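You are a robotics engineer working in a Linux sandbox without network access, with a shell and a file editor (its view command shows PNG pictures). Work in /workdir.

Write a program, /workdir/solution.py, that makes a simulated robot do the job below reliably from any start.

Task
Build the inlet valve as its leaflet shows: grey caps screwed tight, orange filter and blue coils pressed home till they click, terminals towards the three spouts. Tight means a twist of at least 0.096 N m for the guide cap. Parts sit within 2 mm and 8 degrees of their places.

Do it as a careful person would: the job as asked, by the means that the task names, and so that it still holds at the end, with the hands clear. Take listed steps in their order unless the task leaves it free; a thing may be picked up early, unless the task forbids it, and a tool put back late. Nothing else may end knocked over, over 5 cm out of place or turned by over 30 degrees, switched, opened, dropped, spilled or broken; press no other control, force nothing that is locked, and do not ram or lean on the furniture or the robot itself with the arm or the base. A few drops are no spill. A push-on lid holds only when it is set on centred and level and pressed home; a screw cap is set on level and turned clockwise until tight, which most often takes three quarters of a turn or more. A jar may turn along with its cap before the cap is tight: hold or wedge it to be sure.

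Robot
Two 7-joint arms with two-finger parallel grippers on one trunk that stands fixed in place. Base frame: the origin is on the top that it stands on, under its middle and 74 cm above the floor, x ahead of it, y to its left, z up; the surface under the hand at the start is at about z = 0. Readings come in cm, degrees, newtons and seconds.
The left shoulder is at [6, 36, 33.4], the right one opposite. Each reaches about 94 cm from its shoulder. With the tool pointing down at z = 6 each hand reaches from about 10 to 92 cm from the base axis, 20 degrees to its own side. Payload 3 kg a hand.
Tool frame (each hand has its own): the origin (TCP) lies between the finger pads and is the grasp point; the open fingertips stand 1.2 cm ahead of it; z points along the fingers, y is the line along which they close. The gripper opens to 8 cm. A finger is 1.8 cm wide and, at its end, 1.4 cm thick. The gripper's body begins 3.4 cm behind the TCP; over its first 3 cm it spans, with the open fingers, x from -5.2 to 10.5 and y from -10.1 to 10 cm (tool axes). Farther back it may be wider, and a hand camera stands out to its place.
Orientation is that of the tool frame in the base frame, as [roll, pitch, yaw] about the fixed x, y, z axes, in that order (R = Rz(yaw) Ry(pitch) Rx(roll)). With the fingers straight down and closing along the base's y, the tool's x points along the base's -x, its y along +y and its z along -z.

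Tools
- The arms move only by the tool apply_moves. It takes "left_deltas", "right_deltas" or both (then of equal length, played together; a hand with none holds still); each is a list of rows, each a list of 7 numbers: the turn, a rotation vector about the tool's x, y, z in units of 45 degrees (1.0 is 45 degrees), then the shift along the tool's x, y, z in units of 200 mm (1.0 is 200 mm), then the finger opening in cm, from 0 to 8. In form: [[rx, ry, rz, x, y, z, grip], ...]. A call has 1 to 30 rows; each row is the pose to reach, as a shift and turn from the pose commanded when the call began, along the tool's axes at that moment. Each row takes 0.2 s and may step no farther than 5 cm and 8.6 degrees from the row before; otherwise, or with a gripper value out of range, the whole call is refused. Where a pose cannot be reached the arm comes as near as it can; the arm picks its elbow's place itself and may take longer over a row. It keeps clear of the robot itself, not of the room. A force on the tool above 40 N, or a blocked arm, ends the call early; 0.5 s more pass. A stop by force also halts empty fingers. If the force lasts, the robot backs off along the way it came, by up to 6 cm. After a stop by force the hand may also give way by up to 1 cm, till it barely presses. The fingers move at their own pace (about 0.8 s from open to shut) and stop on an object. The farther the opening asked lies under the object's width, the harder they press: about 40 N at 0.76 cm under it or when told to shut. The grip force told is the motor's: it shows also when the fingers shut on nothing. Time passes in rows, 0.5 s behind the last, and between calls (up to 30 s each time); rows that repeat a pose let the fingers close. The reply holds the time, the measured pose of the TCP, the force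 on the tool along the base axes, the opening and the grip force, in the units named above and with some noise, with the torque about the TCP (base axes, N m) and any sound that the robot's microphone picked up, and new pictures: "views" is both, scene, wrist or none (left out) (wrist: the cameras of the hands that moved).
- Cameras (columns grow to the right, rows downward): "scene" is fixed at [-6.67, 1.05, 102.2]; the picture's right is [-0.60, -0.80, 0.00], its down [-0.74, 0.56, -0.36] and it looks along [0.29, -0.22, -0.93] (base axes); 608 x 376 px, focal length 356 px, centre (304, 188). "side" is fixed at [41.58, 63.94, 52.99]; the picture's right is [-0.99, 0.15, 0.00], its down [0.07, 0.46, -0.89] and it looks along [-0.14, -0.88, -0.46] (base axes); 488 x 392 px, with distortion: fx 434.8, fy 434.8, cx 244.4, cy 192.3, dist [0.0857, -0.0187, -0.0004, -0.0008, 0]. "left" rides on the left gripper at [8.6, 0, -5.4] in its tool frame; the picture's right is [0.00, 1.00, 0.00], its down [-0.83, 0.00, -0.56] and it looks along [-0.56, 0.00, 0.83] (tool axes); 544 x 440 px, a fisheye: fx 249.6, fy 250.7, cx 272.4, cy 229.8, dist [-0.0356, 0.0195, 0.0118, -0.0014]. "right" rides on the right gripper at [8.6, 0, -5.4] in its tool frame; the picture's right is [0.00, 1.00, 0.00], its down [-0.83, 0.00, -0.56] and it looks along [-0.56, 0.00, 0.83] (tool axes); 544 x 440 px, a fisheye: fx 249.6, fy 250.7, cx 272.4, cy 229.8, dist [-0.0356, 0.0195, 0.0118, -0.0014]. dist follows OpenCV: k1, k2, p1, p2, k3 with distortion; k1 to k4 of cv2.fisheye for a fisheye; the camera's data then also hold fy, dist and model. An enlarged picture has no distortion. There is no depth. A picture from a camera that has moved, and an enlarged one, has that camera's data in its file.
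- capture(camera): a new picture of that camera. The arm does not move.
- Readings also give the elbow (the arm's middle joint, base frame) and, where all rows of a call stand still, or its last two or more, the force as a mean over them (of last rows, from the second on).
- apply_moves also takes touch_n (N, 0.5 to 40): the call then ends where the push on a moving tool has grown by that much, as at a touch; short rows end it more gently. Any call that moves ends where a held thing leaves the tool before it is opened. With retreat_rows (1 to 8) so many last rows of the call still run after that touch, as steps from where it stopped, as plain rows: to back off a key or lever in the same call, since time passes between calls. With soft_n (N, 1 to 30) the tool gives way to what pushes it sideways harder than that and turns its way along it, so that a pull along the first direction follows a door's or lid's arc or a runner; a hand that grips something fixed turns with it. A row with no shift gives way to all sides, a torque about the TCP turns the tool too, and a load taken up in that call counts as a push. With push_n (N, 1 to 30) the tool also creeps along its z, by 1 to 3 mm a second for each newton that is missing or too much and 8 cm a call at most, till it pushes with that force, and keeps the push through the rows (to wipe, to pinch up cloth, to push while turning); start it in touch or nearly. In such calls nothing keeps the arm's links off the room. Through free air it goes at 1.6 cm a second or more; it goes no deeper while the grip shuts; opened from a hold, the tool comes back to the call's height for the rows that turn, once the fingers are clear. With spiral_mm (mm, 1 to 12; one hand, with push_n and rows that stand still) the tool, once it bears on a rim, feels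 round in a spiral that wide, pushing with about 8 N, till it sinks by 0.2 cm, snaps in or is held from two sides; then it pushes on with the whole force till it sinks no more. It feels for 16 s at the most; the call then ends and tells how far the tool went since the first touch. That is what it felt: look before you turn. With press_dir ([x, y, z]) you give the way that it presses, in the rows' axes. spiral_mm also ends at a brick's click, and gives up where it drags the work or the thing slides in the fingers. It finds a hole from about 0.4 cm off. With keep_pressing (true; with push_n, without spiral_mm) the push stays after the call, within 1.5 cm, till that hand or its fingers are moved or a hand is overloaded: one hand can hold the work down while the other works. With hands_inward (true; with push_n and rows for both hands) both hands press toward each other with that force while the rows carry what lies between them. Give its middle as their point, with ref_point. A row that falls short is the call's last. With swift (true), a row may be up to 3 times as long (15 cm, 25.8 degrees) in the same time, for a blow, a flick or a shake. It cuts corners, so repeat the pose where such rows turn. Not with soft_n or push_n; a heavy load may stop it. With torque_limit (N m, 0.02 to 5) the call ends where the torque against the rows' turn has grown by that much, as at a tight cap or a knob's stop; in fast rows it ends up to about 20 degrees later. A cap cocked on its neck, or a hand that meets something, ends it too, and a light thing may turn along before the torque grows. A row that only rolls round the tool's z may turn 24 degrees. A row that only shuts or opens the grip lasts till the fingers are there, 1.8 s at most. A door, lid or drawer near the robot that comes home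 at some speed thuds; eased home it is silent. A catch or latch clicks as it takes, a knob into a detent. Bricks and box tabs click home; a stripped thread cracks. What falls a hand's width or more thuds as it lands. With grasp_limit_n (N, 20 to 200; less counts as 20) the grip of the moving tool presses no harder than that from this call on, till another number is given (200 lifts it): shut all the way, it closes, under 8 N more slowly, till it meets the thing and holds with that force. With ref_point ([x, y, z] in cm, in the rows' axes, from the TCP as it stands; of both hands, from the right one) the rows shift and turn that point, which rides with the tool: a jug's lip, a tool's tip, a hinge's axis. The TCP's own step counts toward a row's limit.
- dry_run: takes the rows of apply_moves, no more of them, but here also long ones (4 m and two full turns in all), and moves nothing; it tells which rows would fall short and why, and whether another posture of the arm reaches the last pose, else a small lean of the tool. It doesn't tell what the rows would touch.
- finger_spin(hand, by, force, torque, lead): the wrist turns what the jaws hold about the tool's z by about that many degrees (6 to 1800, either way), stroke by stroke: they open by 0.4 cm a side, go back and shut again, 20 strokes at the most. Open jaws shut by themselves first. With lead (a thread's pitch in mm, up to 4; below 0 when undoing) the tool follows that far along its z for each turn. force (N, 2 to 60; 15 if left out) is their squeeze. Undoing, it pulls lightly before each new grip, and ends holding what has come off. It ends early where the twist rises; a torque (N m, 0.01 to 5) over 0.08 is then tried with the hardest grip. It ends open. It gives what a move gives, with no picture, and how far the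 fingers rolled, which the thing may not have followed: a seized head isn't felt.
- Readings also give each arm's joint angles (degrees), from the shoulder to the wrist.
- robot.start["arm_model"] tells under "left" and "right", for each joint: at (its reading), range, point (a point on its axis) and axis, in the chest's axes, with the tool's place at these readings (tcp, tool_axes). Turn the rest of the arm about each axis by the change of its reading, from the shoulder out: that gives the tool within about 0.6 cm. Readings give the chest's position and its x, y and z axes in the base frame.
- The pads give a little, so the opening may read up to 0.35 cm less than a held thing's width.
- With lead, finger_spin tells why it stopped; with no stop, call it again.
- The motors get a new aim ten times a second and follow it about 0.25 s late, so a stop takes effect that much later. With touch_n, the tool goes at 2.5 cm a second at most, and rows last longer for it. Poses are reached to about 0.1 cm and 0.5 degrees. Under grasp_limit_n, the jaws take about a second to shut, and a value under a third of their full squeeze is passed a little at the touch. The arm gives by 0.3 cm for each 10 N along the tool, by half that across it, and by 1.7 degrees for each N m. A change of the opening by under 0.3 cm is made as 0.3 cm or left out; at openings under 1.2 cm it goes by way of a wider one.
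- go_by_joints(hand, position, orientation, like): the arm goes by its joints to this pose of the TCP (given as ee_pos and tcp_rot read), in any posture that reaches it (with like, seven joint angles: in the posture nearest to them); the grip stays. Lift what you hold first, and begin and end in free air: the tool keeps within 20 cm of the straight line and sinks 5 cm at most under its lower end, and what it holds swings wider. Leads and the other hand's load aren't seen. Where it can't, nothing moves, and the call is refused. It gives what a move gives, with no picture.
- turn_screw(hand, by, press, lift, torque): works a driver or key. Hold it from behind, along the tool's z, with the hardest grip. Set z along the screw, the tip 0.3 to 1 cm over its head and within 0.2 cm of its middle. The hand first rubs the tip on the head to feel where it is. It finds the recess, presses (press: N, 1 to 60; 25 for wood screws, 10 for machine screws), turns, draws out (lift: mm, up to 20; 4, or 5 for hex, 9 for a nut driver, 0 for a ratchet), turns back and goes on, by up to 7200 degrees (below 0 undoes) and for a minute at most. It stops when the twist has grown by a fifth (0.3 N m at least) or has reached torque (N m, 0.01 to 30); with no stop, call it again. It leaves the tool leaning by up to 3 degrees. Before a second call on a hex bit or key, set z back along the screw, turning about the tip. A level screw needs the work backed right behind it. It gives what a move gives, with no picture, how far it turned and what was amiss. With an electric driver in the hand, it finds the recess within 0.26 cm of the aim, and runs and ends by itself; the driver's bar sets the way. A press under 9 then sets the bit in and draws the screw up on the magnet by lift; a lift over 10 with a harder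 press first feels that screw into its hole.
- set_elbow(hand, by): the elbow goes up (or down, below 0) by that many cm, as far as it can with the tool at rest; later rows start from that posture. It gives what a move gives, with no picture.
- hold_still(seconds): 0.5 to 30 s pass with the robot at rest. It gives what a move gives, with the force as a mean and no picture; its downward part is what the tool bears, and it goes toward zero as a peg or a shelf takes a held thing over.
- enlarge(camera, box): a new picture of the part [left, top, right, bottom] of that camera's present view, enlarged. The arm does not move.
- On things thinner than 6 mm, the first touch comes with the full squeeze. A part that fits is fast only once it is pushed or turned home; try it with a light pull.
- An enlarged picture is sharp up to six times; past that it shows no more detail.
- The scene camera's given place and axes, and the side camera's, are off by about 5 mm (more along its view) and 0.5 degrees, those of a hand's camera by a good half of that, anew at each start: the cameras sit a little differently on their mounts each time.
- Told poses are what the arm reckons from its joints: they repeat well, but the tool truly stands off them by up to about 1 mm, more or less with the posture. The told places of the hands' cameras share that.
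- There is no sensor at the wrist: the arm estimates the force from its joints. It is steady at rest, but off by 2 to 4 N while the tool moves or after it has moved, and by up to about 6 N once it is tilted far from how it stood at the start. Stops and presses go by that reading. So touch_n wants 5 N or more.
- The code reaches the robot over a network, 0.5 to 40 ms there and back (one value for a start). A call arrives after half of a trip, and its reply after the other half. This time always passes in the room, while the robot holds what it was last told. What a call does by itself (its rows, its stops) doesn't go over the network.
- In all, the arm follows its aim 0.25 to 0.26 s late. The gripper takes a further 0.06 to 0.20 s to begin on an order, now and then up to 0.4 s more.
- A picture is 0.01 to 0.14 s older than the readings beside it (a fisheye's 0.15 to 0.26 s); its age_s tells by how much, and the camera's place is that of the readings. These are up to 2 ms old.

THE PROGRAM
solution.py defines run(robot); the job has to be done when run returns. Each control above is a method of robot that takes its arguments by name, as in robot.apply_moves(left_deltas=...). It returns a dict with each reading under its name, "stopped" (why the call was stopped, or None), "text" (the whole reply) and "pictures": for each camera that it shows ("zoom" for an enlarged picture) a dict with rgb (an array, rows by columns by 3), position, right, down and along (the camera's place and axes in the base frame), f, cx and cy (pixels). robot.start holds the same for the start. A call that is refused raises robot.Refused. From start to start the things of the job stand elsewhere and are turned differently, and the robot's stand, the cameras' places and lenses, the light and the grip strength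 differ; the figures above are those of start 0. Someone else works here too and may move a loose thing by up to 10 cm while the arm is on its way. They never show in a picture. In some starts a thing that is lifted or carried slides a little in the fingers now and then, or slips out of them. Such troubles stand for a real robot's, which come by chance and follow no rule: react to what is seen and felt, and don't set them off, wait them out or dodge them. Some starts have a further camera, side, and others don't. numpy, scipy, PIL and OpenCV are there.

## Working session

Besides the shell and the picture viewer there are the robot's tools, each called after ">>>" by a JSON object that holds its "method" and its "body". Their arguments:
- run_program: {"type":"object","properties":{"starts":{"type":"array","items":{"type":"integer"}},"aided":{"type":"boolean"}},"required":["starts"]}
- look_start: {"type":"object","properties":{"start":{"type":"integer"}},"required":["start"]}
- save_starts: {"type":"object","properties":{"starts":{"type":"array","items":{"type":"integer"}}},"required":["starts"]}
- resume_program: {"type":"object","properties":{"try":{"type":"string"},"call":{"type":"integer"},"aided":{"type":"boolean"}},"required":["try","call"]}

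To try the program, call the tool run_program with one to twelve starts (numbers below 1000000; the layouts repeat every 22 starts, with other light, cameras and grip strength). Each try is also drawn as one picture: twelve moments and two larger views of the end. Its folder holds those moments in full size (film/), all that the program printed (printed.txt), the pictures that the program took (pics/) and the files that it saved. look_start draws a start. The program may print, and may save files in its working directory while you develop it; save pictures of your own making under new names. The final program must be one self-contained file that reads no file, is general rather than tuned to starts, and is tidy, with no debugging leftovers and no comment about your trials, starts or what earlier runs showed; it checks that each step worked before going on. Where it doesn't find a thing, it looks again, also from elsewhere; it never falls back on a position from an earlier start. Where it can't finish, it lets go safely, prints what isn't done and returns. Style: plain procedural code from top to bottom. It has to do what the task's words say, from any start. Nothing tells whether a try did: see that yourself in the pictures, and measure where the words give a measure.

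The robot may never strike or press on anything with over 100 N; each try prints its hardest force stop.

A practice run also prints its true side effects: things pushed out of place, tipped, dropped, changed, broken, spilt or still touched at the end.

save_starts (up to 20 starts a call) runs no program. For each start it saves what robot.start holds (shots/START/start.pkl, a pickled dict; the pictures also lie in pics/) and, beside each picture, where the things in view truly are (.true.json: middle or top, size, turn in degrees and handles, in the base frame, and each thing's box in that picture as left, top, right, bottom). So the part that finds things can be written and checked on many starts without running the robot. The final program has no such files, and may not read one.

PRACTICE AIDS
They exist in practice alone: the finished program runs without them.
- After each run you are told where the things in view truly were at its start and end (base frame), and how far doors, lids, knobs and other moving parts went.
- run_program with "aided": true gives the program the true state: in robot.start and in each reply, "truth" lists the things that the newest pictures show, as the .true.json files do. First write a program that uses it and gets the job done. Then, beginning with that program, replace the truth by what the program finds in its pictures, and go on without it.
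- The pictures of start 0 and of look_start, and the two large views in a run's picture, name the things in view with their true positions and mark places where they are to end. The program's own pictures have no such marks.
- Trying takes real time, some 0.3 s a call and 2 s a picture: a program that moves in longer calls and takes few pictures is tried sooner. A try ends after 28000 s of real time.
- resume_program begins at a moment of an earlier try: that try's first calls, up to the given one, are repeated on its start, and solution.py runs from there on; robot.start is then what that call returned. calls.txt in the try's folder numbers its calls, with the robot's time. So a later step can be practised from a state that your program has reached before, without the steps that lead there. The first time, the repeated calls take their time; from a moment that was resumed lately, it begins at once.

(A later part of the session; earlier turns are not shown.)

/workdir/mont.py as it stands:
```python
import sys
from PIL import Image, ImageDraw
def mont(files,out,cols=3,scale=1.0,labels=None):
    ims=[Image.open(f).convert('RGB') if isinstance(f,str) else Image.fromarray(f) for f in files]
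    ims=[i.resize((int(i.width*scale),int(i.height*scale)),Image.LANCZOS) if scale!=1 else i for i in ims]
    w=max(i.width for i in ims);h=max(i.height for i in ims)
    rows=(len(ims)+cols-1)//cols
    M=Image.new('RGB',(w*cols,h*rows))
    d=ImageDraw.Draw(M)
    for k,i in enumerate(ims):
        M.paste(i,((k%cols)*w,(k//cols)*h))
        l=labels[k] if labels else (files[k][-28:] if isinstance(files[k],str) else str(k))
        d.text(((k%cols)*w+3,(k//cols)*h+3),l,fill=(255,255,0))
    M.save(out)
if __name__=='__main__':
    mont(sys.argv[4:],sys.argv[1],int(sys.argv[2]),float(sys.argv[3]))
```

View /workdir/v/a.png

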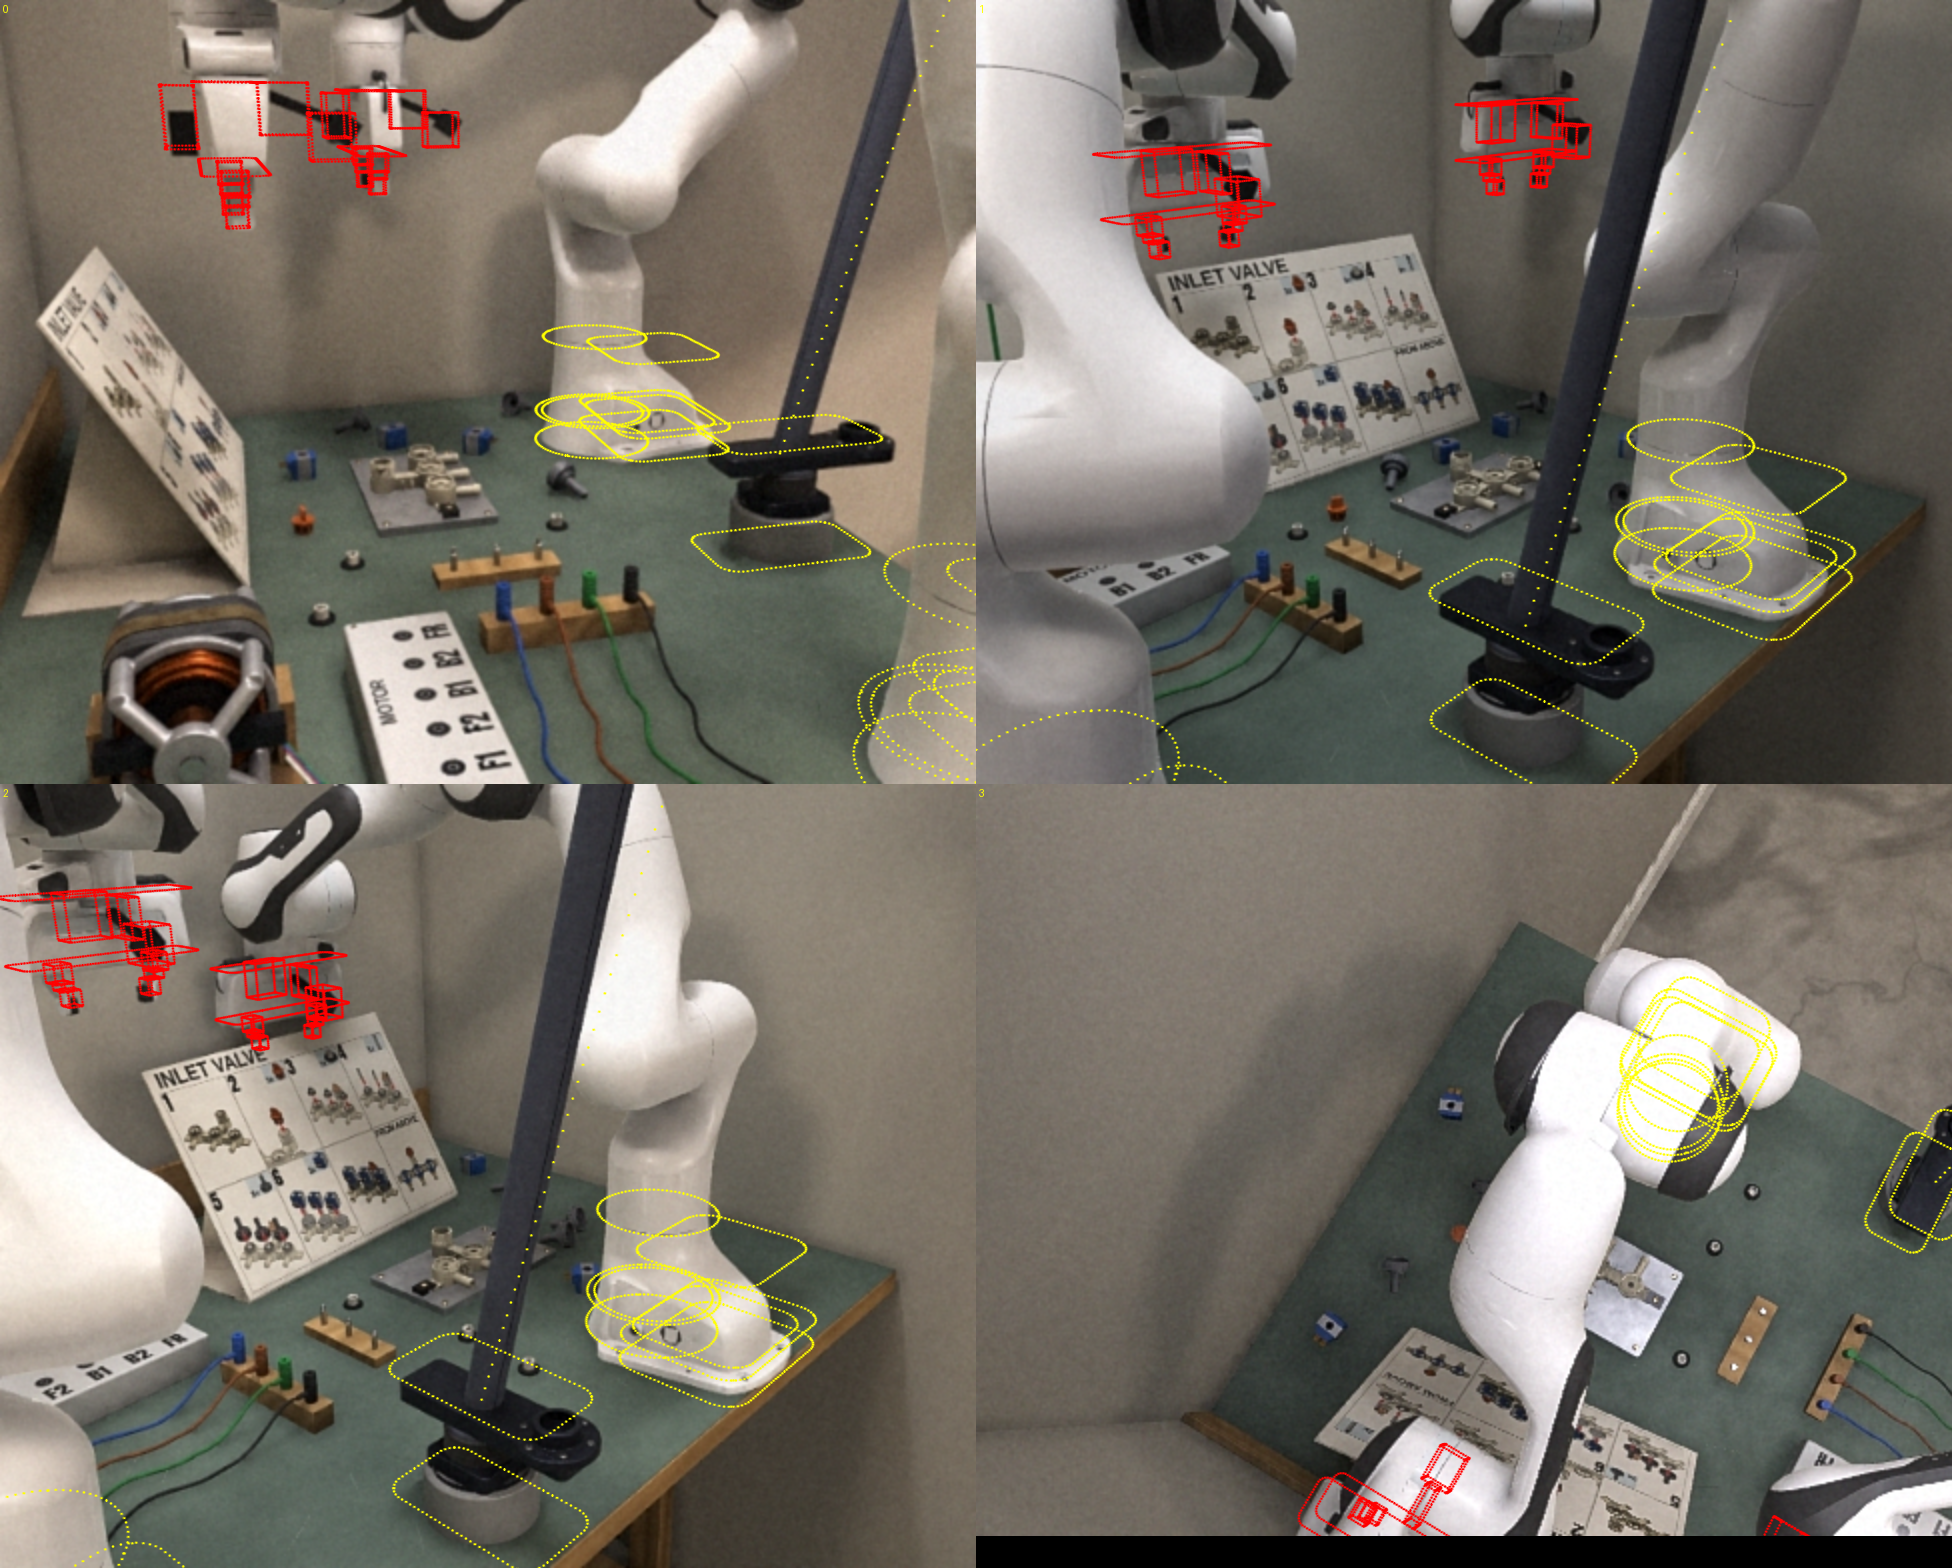

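```bash
cd /workdir && ls && cat src/a_geometry.py
```

```text
c1.py
e.py
kin.py
m1.py
m2.py
m3.py
m4.py
m5.py
meas.py
mont.py
pics
runs
shots
show.sh
solution.py
sph.py
src
start0
t1.py
tools.py
v
xlib.py
"""Builds the inlet valve: filter, diaphragms, plungers, guide caps, coils.

Lengths are in cm and angles in degrees. A pose is a 4 x 4 matrix in the base frame. A thing is a
dict with its kind and its pose; its own frame has the origin in the middle of its underside and z
along its axis. The program maps the bench with the hand cameras, finds each part, stands it up
where that is needed, carries it to the valve, feels it into place and looks at the result.
"""
import time

import cv2
import numpy as np
from numpy.linalg import inv, norm
from scipy import ndimage
from scipy.spatial.transform import Rotation

# ---------------------------------------------------------------- the robot

HANDS = ("left", "right")
SHOULDER = {"left": np.array([6.0, 36.0, 33.4]), "right": np.array([6.0, -36.0, 33.4])}
MIRROR = {"left": -1.0, "right": 1.0}
LIMITS = np.array([[-164, 164], [-99, 99], [-164, 164], [6, 174], [-164, 164], [-33, 179], [-209, 119]], float)
LINK_OFFSET = (0, 0, 0, 8.25, -8.25, 0, 8.8)
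LINK_LENGTH = (0, 0, 31.6, 0, 38.4, 0, 0)
LINK_TWIST = (0, -1, 1, 1, -1, 1, 1)
TOOL_LENGTH = 20.7
PARKED = np.array([0.0, -25.0, 0.0, 115.0, 0.0, 85.0, 0.0])

# Balls that cover an arm: link, centre in the link's frame, radius. The hand's come last.
ARM_BALLS = [
    (0, 0, -7, 0, 6), (0, 0, -3, 0, 6), (0, 0, 0, -11, 6), (0, 0, 0, -17, 6),
    (1, 0, 0, 3, 6), (1, 0, 0, 7, 6), (1, 0, -11, 0, 6), (1, 0, -17, 0, 6),
    (2, 0, 0, -5, 6), (2, 0, 0, -10, 6), (2, 8.25, 6, 0, 5.7), (2, 8.25, 2, 0, 5.7),
    (3, 0, 0, 2, 5.7), (3, 0, 0, 6, 5.7), (3, -8.25, 10, 0, 6), (3, -7, 5.5, 0, 6),
    (4, 0, 0, -22, 6), (4, 0, 5, -18, 5), (4, 0, 8, -13, 4), (4, 0, 9, -7, 4), (4, 0, 4.5, 0, 5.5),
    (4, 0, 8, 0, 5), (5, 0, 0, -0.5, 5.2), (5, 8.8, 3.5, 0, 4.8), (5, 8.8, -1.5, 0, 4.8),
    (6, 0, 0, -13.5, 4.7), (6, 0, 5.5, -12.5, 3.2), (6, 0, -5.5, -12.5, 3.2)]
HAND_BALLS = [(6, 0, y, z, 3.1) for y in (-7.5, -3.75, 0, 3.75, 7.5) for z in (-5.7, -8.2)] + [
    (6, -3.2, 0, -7.5, 2.8), (6, 8.8, 0, -5.8, 2.2), (6, 5, 0, -8.5, 1.5),
    (6, 0, -2.5, -1, 2.2), (6, 0, 2.5, -1, 2.2)]
BALLS = np.array(ARM_BALLS + HAND_BALLS, float)
BALL_LINK = BALLS[:, 0].astype(int)
OF_HAND = np.arange(len(BALLS)) >= len(ARM_BALLS)
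BALL_PAIRS = np.nonzero((BALL_LINK[None] - BALL_LINK[:, None] >= 4)
                        | (OF_HAND[None] & (np.arange(len(BALLS)) < 19)[:, None]))

# ---------------------------------------------------------------- shapes

# A solid is an upright prism: centre x, y, half sides x, y, corner radius, bore radius, foot, top, colour.
PLAIN, GREY, DARK, LIGHT, ORANGE, BLUE, WOOD, BENCH = range(8)


def drum(radius, foot, top, colour=PLAIN, bore=0.0, x=0.0, y=0.0):
    return x, y, 0, 0, radius, bore, foot, top, colour


def block(xs, ys, zs, colour=PLAIN, corner=0.0, bore=0.0):
    return (np.mean(xs), np.mean(ys), np.ptp(xs) / 2 - corner, np.ptp(ys) / 2 - corner, corner, bore,
            min(zs), max(zs), colour)


SEATS = (5.2, 0.0, -5.2)
INLET = 5.6
SHAPES = {kind: np.array(solids, float) for kind, solids in {
    "filter": [drum(0.95, 0, 1.3), drum(1.2, 1.3, 1.5, ORANGE),
               block((-0.75, 0.75), (-0.2, 0.2), (1.5, 2.8), ORANGE)],
    "diaphragm": [drum(1.2, 0, 0.3, DARK), drum(0.6, 0.3, 1.3, LIGHT, bore=0.42)],
    "plunger": [drum(0.35, 0, 2.6), drum(0.235, 2.6, 3.2)],
    "cap": [drum(1.79, 0, 0.95, GREY, bore=1.5), drum(1.79, 0.95, 1.2, GREY), drum(1.1, 1.2, 1.8, GREY),
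            drum(0.575, 1.8, 4.65, GREY)],
    "coil": [block((-0.75, 0.75), (-1.62, 1.62), (0, 2.8), LIGHT, bore=0.6),
             block((-1.4, 1.4), (-1.5, 1.5), (0.12, 2.68), BLUE, corner=0.3, bore=0.6),
             block((1.4, 1.9), (-1.1, 1.1), (1.2, 2.37), BLUE),
             block((1.9, 2.8), (0.23, 0.87), (1.76, 1.84)), block((1.9, 2.8), (-0.87, -0.23), (1.76, 1.84))],
    "rack": [block((-6, 6), (-1.6, 1.6), (0, 1.0), WOOD)],
    "valve": [block((-5.1, 8.05), (-10.9, 10.9), (0, 0.8), LIGHT, corner=0.4),
              block((-0.9, 0.9), (-8, 8), (0.8, 2.5)), block((1, INLET), (-0.75, 0.75), (0.8, 2.5)),
              drum(1.3, 0.8, 4.4, bore=1.01, x=INLET)]
    + [block((-0.9, 0.9), (8 * side, 10.6 * side), (0.8, 1.8), DARK) for side in (-1, 1)]
    + [solid for y in SEATS for solid in (
        drum(1.7, 0.8, 2.9, y=y), drum(1.45, 2.9, 3.55, bore=1.23, y=y), drum(0.4, 2.9, 3.1, DARK, y=y),
        block((-4.3, -1.5), (y - 0.62, y + 0.62), (1.3, 2.5)))],
    "stand": [block((-9, 7.5), (-4.5, 4.5), (0, 12), corner=2)]
    + [solid for y in (-36, 36) for solid in (
        drum(7.4, 0, 4, x=6, y=y), drum(6.6, 4, 14, x=6, y=y),
        block((-10, 5), (y - 9.8, y + 9.8), (0, 3), corner=3),
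        block((-9, 5), (y - 7.5, y + 7.5), (3, 12), corner=3))],
}.items()}
CAMERA_POLE = np.array([[0.0, 0.0, 10.0], [-23.0, 0.0, 85.0]])


def hand_solids(opening):
    """The gripper in its tool frame; the two fingertips come first."""
    half = opening / 2
    fingers = [block((-x, x), (side * (half + inner), side * (half + outer)), zs)
               for x, inner, outer, zs in ((0.88, 0, 1.45, (-0.55, 1.2)), (0.95, 0.75, 2.05, (-1.4, -0.55)),
                                           (1.05, 0.75, 2.65, (-3.4, -1.4))) for side in (-1, 1)]
    return np.array(fingers + [block((-2.6, 2.6), (-10.2, 10.2), (-10.3, -3.4), corner=1),
                               block((-5.2, -2.6), (-2.5, 2.5), (-10, -5)),
                               block((6.8, 10.6), (-1.5, 1.5), (-7.8, -3.8)),
                               block((2.6, 6.8), (-0.6, 0.6), (-10.3, -6))])


# ---------------------------------------------------------------- what is known at present

X, Y, Z = np.eye(3)
robot = None
now = {}  # the latest readings
asked = {}  # the opening asked of each hand
held = {}  # the part that a hand holds, with its pose in the tool frame
mount = {}  # how far each hand's camera sits off its told place
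things = []  # the valve, the rack and the parts that lie about or are fitted
bench = {}  # the wall, and the distance to whatever else stands on the bench


class Trouble(Exception):
    """A step that did not work out and may be tried again."""


# ---------------------------------------------------------------- geometry

def dot(a, b):
    return (a * b).sum(-1)


def unit(v):
    return v / (norm(v, axis=-1, keepdims=True) + 1e-12)


def angle_between(a, b):
    return np.degrees(np.arccos(np.clip(dot(unit(a), unit(b)), -1, 1)))


def pose(place=(0, 0, 0), axes=np.eye(3)):
    result = np.eye(4)
    result[:3, :3], result[:3, 3] = axes, place
    return result


def turn(axis, degrees):
    return pose(axes=Rotation.from_rotvec(axis * degrees, degrees=True).as_matrix())


def spin_of(change):
    return Rotation.from_matrix(change[:3, :3]).as_rotvec(degrees=True)


def carry(frame, points):
    return np.asarray(points) @ frame[:3, :3].T + frame[:3, 3]


def raised(frame, height):
    return pose(height * Z) @ frame


def pointing_down(yaw, lean=0.0):
    """The tool's attitude with its camera towards yaw; a lean above zero lowers the camera."""
    return turn(Z, yaw) @ turn(X, 180) @ turn(Y, -lean)


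def distances(solids, points):
    """The signed distance of each point to each solid."""
    off = points[..., None, :2] - solids[:, :2]
    out = np.abs(off) - solids[:, 2:4]
    ox, oy = out[..., 0], out[..., 1]
    side = np.hypot(np.maximum(ox, 0), np.maximum(oy, 0)) + np.minimum(np.maximum(ox, oy), 0) - solids[:, 4]
    side = np.where(solids[:, 5] > 0, np.maximum(side, solids[:, 5] - np.hypot(off[..., 0], off[..., 1])), side)
    up = np.maximum(solids[:, 6] - points[..., None, 2], points[..., None, 2] - solids[:, 7])
    return np.hypot(np.maximum(side, 0), np.maximum(up, 0)) + np.minimum(np.maximum(side, up), 0)


def edges_of(solids, spacing):
    """Points along the edges of solids, each with the edge's direction."""
    rows = []
    for x, y, hx, hy, radius, bore, foot, top, _ in solids:
        rim = []
        for r, ax, ay in ((radius, hx, hy), (bore, 0, 0)):
            count = 4 * int(np.ceil(np.pi * r / 2 / spacing))
            for a in (np.arange(count) + 0.5) * 2 * np.pi / max(count, 1):
                c, s = np.cos(a), np.sin(a)
                rim.append((r * c + ax * np.sign(c), r * s + ay * np.sign(s), -s, c))
        for side in (-1, 1):
            rim += [(t, side * (hy + radius), 1, 0) for t in spread(-hx, hx, spacing)]
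            rim += [(side * (hx + radius), t, 0, 1) for t in spread(-hy, hy, spacing)]
        rows += [(x + u, y + v, z, du, dv, 0) for u, v, du, dv in rim for z in (foot, top)]
        if radius == 0:
            rows += [(x + u, y + v, z, 0, 0, 1) for u in (-hx, hx) for v in (-hy, hy)
                     for z in spread(foot, top, spacing)]
    return np.array(rows)


def spread(low, high, spacing):
    count = int(np.ceil((high - low) / spacing))
    return low + (np.arange(count) + 0.5) * (high - low) / max(count, 1)


def corners_of(solids):
    return np.array([(x + u * (hx + 0.7 * r), y + v * (hy + 0.7 * r), z) for x, y, hx, hy, r, _, foot, top, _ in solids
                     for u in (-1, 1) for v in (-1, 1) for z in (foot, top)])


HULLS = {kind: np.vstack([edges_of(solids, 0.5)[:, :3], corners_of(solids)]) for kind, solids in SHAPES.items()}
MIDDLES = {kind: (hull.min(0) + hull.max(0)) / 2 for kind, hull in HULLS.items()}
RADII = {kind: norm(hull - MIDDLES[kind], axis=1).max() for kind, hull in HULLS.items()}


def middle(thing):
    return carry(thing["pose"], MIDDLES[thing["kind"]])


def resting(kind, attitude, place, floor=0.0):
    """The pose of a part in this attitude that touches the floor, its middle over place."""
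    centre = carry(attitude, MIDDLES[kind])
    return pose((place[0] - centre[0], place[1] - centre[1], floor - carry(attitude, HULLS[kind])[:, 2].min())) @ attitude


def tilt_of(thing):
    return angle_between(thing["pose"][:3, 2], Z)


# ---------------------------------------------------------------- kinematics

def joint_signs(hand):
    m = MIRROR[hand]
    return np.array([m, 1, m, -1, m, -1, m])


def link_frames(hand, joints):
    """Axes and origins of the seven links for each posture; the last is the tool's."""
    angles = np.radians(np.atleast_2d(joints) * joint_signs(hand) + [0, 0, 0, 0, 0, 180, 180])
    axes = np.tile(np.eye(3), (len(angles), 1, 1))
    origin = np.tile(SHOULDER[hand], (len(angles), 1))
    all_axes, origins = [], []
    for j in range(7):
        x, y, z = axes[..., 0], axes[..., 1], axes[..., 2]
        if LINK_TWIST[j]:
            y, z = LINK_TWIST[j] * z, -LINK_TWIST[j] * y
        origin = origin + LINK_OFFSET[j] * x + LINK_LENGTH[j] * z
        c, s = np.cos(angles[:, j:j + 1]), np.sin(angles[:, j:j + 1])
        axes = np.stack([c * x + s * y, c * y - s * x, z], -1)
        all_axes.append(axes)
        origins.append(origin)
    origins[6] = origin + TOOL_LENGTH * axes[..., 2]
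    return np.stack(all_axes, 1), np.stack(origins, 1)


def tool_at(hand, joints):
    axes, origins = link_frames(hand, joints)
    return pose(origins[0, 6], axes[0, 6])


def postures(hand, goal):
    """The postures that reach a pose, for all settings of the last joint in steps."""
    last = np.tile(np.arange(LIMITS[6, 0] + 2, LIMITS[6, 1], 5.0), 4)
    wrist_side = np.repeat([1, 1, -1, -1], len(last) // 4)
    shoulder_side = np.repeat([1, -1, 1, -1], len(last) // 4)
    t7 = np.radians(MIRROR[hand] * last + 180)[:, None]
    x6, y6 = np.cos(t7) * goal[:3, 0] - np.sin(t7) * goal[:3, 1], -goal[:3, 2]
    span = goal[:3, 3] + TOOL_LENGTH * y6 - LINK_OFFSET[6] * x6 - SHOULDER[hand]
    length = norm(span, axis=1)
    upper, fore = np.hypot(LINK_LENGTH[2], LINK_OFFSET[3]), np.hypot(LINK_LENGTH[4], LINK_OFFSET[3])
    upper_bend, fore_bend = np.arctan2(LINK_OFFSET[3], LINK_LENGTH[2]), np.arctan2(LINK_OFFSET[3], LINK_LENGTH[4])
    with np.errstate(invalid="ignore"):
        t4 = np.arccos((upper ** 2 + fore ** 2 - length ** 2) / (2 * upper * fore)) - np.pi - upper_bend - fore_bend
        beta = np.arccos((fore ** 2 + length ** 2 - upper ** 2) / (2 * fore * length)) + fore_bend
        dx, dy = dot(span, x6), dot(span, y6)
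        t6 = np.pi / 2 - np.arctan2(dy, dx) - wrist_side * np.arccos(length * np.cos(beta) / np.hypot(dx, dy))
    s6, c6, s4, c4 = (f(t)[:, None] for t in (t6, t4) for f in (np.sin, np.cos))
    z5, x5 = s6 * x6 + c6 * y6, c6 * x6 - s6 * y6
    x4 = -unit(span - dot(span, z5)[:, None] * z5)
    z4 = np.cross(x4, z5)
    z3, x3 = s4 * x4 + c4 * z5, c4 * x4 - s4 * z5
    angles = np.stack([np.arctan2(shoulder_side * z3[:, 1], shoulder_side * z3[:, 0]),
                       shoulder_side * np.arccos(np.clip(z3[:, 2], -1, 1)),
                       np.arctan2(-shoulder_side * z4[:, 2], -shoulder_side * x3[:, 2]), t4,
                       np.arctan2(-dot(x5, z4), dot(x5, x4)), t6 - np.pi, t7[:, 0]], 1)
    joints = (np.degrees(angles) * joint_signs(hand) + 180) % 360 - 180
    joints[:, 6] = last
    return joints[leeway(joints) > 0]


def leeway(joints):
    """How far the tightest joint is from the end of its range."""
    return np.minimum(joints - LIMITS[:, 0], LIMITS[:, 1] - joints).min(-1)


def jacobians(hand, axes, origins):
    """How the tool moves for each joint; a radian of its turn counts as 20 cm."""
    spins = axes[..., 2] * joint_signs(hand)[:, None]
    return np.concatenate([np.cross(spins, origins[:, 6:] - origins), 20 * spins], -1)


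def follow(hand, joints, goal):
    """Where postures end when the tool goes straight to a pose nearby, and how far each falls short."""
    for _ in range(5):
        axes, origins = link_frames(hand, joints)
        spin = np.cross(axes[:, 6].transpose(0, 2, 1), goal[:3, :3].T).sum(1) / 2
        short = np.hstack([goal[:3, 3] - origins[:, 6], 20 * spin])
        rates = jacobians(hand, axes, origins)
        step = rates @ np.linalg.solve(rates.transpose(0, 2, 1) @ rates + 0.5 * np.eye(6), short[..., None])
        joints = joints + np.degrees(np.clip(step[..., 0], -0.3, 0.3))
    return joints, norm(short, axis=1)


def tool(hand):
    return pose(now[hand + "_ee_pos"], Rotation.from_euler("xyz", now[hand + "_tcp_rot"], degrees=True).as_matrix())


def joints_of(hand):
    return np.array(now[hand + "_joint angles"], float)


def other(hand):
    return HANDS[1 - HANDS.index(hand)]
```

```bash
cd /workdir && cat tools.py && cat xlib.py && cat t1.py
```

```text
import json,pickle,glob,os
import numpy as np, cv2
from PIL import Image
from mont import mont
def load(png):
    d=json.load(open(png[:-4]+'.json'))
    for k in ('position','right','down','along','dist'):
        if k in d: d[k]=np.array(d[k],float)
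    d['rgb']=np.array(Image.open(png).convert('RGB'))
    return d
def proj(c,P):
    P=np.asarray(P,float)-c['position']
    x,y,z=P@c['right'],P@c['down'],P@c['along']
    m=c.get('model')
    if m=='fisheye':
        r=np.hypot(x,y)+1e-12; t=np.arctan2(r,z); k=c['dist']
        td=t*(1+k[0]*t**2+k[1]*t**4+k[2]*t**6+k[3]*t**8)
        u,v=x/r*td,y/r*td
    else:
        u,v=x/z,y/z
        if m=='radial':
            k=c['dist'];r2=u*u+v*v;g=1+k[0]*r2+k[1]*r2**2+k[4]*r2**3
            u,v=u*g+2*k[2]*u*v+k[3]*(r2+2*u*u),v*g+k[2]*(r2+2*v*v)+2*k[3]*u*v
    return np.stack([c['cx']+c['f']*u,c['cy']+c.get('fy',c['f'])*v],-1)
def ortho(c,x0,x1,y0,y1,s,z=0):
    xs=x1-np.arange(int((x1-x0)*s))/s; ys=y1-np.arange(int((y1-y0)*s))/s
    X,Y=np.meshgrid(xs,ys,indexing='ij')
    uv=proj(c,np.stack([X,Y,X*0+z],-1)).astype(np.float32)
    return cv2.remap(c['rgb'],uv[...,0],uv[...,1],cv2.INTER_CUBIC)
def truth(s): return json.load(open(f'/workdir/shots/{s}/pics/000_scene.true.json'))['things']

import time
np.set_printoptions(precision=2,suppress=True,linewidth=170)
ST={}
def note(r):
    for k,v in r.items():
        if k not in('pictures','text'): ST[k]=v
    return r
def pose(hand):
    return np.array(ST[hand+'_ee_pos'],float), Rot.from_euler('xyz',ST[hand+'_tcp_rot'],degrees=True).as_matrix()
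def joints(hand): return np.array(ST[hand+'_joint angles'],float)
GRIP={'left':8.0,'right':8.0}
def rows_to(hand,p,R,grip,step=4.0,turn=8.0,hold=0):
    p0,R0=pose(hand)
    d=R0.T@(np.asarray(p,float)-p0); w=Rot.from_matrix(R0.T@R).as_rotvec(degrees=True)
    n=int(max(1,np.ceil(np.linalg.norm(d)/step),np.ceil(np.linalg.norm(w)/turn)))
    return [[*map(float,w*min(k,n)/n/45),*map(float,d*min(k,n)/n/20),float(grip)] for k in range(1,n+1+hold)]
def move(hand,p=None,R=None,grip=None,step=4.0,hold=0,show=True,**kw):
    p0,R0=pose(hand)
    p=p0 if p is None else np.array(p,float); R=R0 if R is None else R
    if grip is not None: GRIP[hand]=grip
    rows=rows_to(hand,p,R,GRIP[hand],step,hold=hold)
    r=note(RB.apply_moves(**{hand+'_deltas':rows[:30]},**kw))
    p1,R1=pose(hand)
    if show: print('move',hand,p,'err',p1-p,Rot.from_matrix(R.T@R1).as_rotvec(degrees=True),'q',joints(hand),'F',ST[hand+'_force'],'T',ST[hand+'_wrist_torque'],'op',ST[hand+'_opening'],ST[hand+'_gripper_force'],'t',ST['time_s'],r['stopped'],extra(r))
    return r
def extra(r):
    return [l for l in r['text'].split('\n') if not l.startswith(('left_','right_','chest','time_s','left joints','right joints','stop'))]
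def goq(hand,q):
    Rs,ps=frames(hand,np.array(q,float))
    r=note(RB.go_by_joints(hand=hand,position=[float(v) for v in ps[0,6]],orientation=[float(v) for v in Rot.from_matrix(Rs[0,6]).as_euler('xyz',degrees=True)],like=[float(v) for v in q]))
    print('goq',hand,q,'dq',joints(hand)-q,'err',pose(hand)[0]-ps[0,6],'t',ST['time_s'],r['stopped'],extra(r))
    return r
def near(hand,p,R,q0=None):
    q=postures(hand,np.array(p,float),R,2.0); q0=joints(hand) if q0 is None else q0
    marg=np.minimum(q-LIMITS[:,0],LIMITS[:,1]-q)
    el=frames(hand,q)[1][:,3]
    c=np.linalg.norm(q-q0,axis=1)*.3+10*np.maximum(0,15-marg).sum(1)-5*el[:,2]
    return q[np.argmin(c)]
def project(c,P):
    P=np.asarray(P,float)-c['position']
    x,y,z=P@c['right'],P@c['down'],P@c['along']
    m=c.get('model')
    if m=='fisheye':
        r=np.hypot(x,y)+1e-12; t=np.arctan2(r,z); k=c['dist']
        td=t*(1+k[0]*t**2+k[1]*t**4+k[2]*t**6+k[3]*t**8)
        u,v=x/r*td,y/r*td
    else:
        u,v=x/z,y/z
        if m=='radial':
            k=c['dist'];r2=u*u+v*v;g=1+k[0]*r2+k[1]*r2**2+k[4]*r2**3
            u,v=u*g+2*k[2]*u*v+k[3]*(r2+2*u*u),v*g+k[2]*(r2+2*v*v)+2*k[3]*u*v
    return np.stack([c['cx']+c['f']*u,c['cy']+c.get('fy',c['f'])*v],-1)
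def camera(name):
    c=dict(RB.start['pictures'][name]) if name in RB.start['pictures'] else dict(CAM0[name])
    if name in SHOULDER:
        p,R=pose(name)
        c['position']=p+R@[8.6,0,-5.4]; c['right']=R[:,1]; c['down']=R@unit([-.8263,0,-.5632]); c['along']=R@unit([-.5632,0,.8263])
    return c
CAM0={n:dict(f=249.6,fy=250.7,cx=272.4,cy=229.8,dist=[-0.0356, 0.0195, 0.0118, -0.0014],model='fisheye') for n in SHOULDER}
def zoom(name,P,rad):
    c=camera(name); P=np.array(P,float)
    uv=project(c,P); h=c['f']*rad/np.linalg.norm(P-c['position'])
    H,W=c['rgb'].shape[:2] if 'rgb' in c else (440,544)
    r=RB.enlarge(camera=name,box=[float(v) for v in np.clip([uv[0]-h,uv[1]-h,uv[0]+h,uv[1]+h],0,[W,H,W,H])])
    z=r['pictures']['zoom']
    print('zoom',name,P,uv,round(h,1),z['f'],z['cx'],z['cy'],z['rgb'].shape,z['along'])
    return z
def run(robot):
    global RB
    RB=robot; note(robot.start)
    for h in GRIP: GRIP[h]=8.0 if ST[h+'_opening']>7.9 else (ST[h+'_opening'] if ST[h+'_gripper_force']<5 else 0)
    main(robot)
def view(h,P,yaw,off,height,rad,tilt=0):
    R=down(yaw)
    P=np.array(P,float)
    p=P+off*R[:,0]; p[2]=height
    go(h,p,R)
    return zoom(h,P,rad)
def go(h,p,R,safe=13):
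    p0,R0=pose(h)
    if np.linalg.norm(Rot.from_matrix(R0.T@R).as_rotvec(degrees=True))>5 or np.hypot(*(p-p0)[:2])>8:
        if p0[2]<safe-0.5: move(h,[p0[0],p0[1],safe],R0,show=False)
        goq(h,near(h,[p[0],p[1],max(safe,p[2])],R))
    move(h,p,R)
def truth(name,near_xy):
    out=[]
    for c in ('scene','left'):
        r=RB.capture(camera=c)
        out+=[t for t in r['truth'] if t['name']==name]
        if out and min(np.hypot(*(np.array(t["centre"][:2])-near_xy)) for t in out)<1: break
    return min(out,key=lambda t:np.hypot(*(np.array(t["centre"][:2])-near_xy)))
def still(hand,n,**kw):
    r=note(RB.apply_moves(**{hand+'_deltas':[[0,0,0,0,0,0,float(GRIP[hand])]]*n},**kw))
    p1,R1=pose(hand)
    print('still',kw,p1,'F',ST[hand+'_force'],'T',ST[hand+'_wrist_torque'],'op',ST[hand+'_opening'],ST[hand+'_gripper_force'],'t',ST['time_s'],r['stopped'],extra(r))
    return r
def settle(h,p,R,tol=0.03,n=4):
    for k in range(n):
        move(h,p,R,show=False)
        e=pose(h)[0]-p
        if np.hypot(*e[:2])<tol: break
    print('settle',k,e,Rot.from_matrix(R.T@pose(h)[1]).as_rotvec(degrees=True))
def inhand(h,rad=2.5,dz=1.0):
    time.sleep(.6); p,R=pose(h); return zoom(h,p+dz*R[:,2],rad)
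ARM=np.array([
 [0,0,-8,0,6],[0,0,-3,0,6],[0,0,0,-12,6],[0,0,0,-17,6],
 [1,0,0,3,6],[1,0,0,8,6],[1,0,-12,0,6],[1,0,-17,0,6],
 [2,0,0,-6,5.5],[2,0,0,-10,6],[2,8,6,0,5.5],[2,8,2,0,5.5],
 [3,0,0,2,5.5],[3,0,0,6,5.5],[3,-8,9.5,0,6],[3,-8,6,0,5.5],
 [4,0,5.5,0,6],[4,0,8,0,5.5],[4,0,0,-22,6],[4,0,5,-18,5],[4,0,8,-13,4],[4,0,9,-7,4],
 [5,0,0,0,5.5],[5,8.8,3,0,5],[5,8.8,-1,0,5],
 [6,0,0,-13.5,5],[6,0,5,-12.5,3.3],[6,0,-5,-12.5,3.3]],float)
def spheres(h,q):
    Rs,ps=frames(h,q); i=ARM[:,0].astype(int)
    return ps[:,i]+np.einsum('nkij,kj->nki',Rs[:,i],ARM[:,1:4])
def tilted(yaw,a): return down(yaw)@Rot.from_euler('y',-a,degrees=True).as_matrix()
def pick(h,xy,yaw,z,op,rad=2.5,dz=1.0,shut=0,**kw):
    R=down(yaw)
    go(h,np.array([*xy,z+5]),R,safe=10); move(h,grip=op,hold=3,show=False)
    move(h,[*xy,z+.6],R,show=False); settle(h,np.array([*xy,z]),R,n=2)
    GRIP[h]=shut; still(h,1,**kw)
    move(h,[*xy,z+8],R); inhand(h,rad,dz)
S=np.array([26.093,-18.528,0])
exec(open('src/a_geometry.py').read())
import tools,kin,pickle
T=pose([30,-10,5])@pointing_down(130,10)
for h in HANDS:
    q=postures(h,T); print(len(q),max(abs(tool_at(h,x)-T).max() for x in q))
    q2,e=follow(h,q,raised(T,5)); print(np.median(e),abs(tool_at(h,q2[10])-raised(T,5)).max(), tool_at(h,PARKED).round(1))
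ims=[]
def draw(c,P,col=(255,0,0)):
    for u,v in tools.proj(c,P): 
        if abs(u)<3000 and abs(v)<3000: cv2.circle(c['rgb'],(int(u*16),int(v*16)),10,col,-1,cv2.LINE_AA,4)
import re
print(open('runs/004_start0/printed.txt').read()[:1500])
for s in (2,3,5,8):
    st=pickle.load(open(f'shots/{s}/start.pkl','rb')); now.update(st)
    for cam in ('side','scene'):
        if cam not in st['pictures']: continue
        c=dict(st['pictures'][cam]); k=2; c['rgb']=cv2.resize(c['rgb'],None,fx=k,fy=k)
        for f in ('f','fy','cx','cy'):
            if f in c: c[f]*=k
        for h in HANDS: draw(c,carry(tool(h),edges_of(hand_solids(8),.3)[:,:3]))
        draw(c,HULLS['stand'],(255,255,0)); draw(c,np.linspace(*CAMERA_POLE,60),(255,255,0))
        if cam=='side' or s==5: ims.append(c['rgb'][:,:976])
tools.mont(ims[:4],'v/a.png',2)
```

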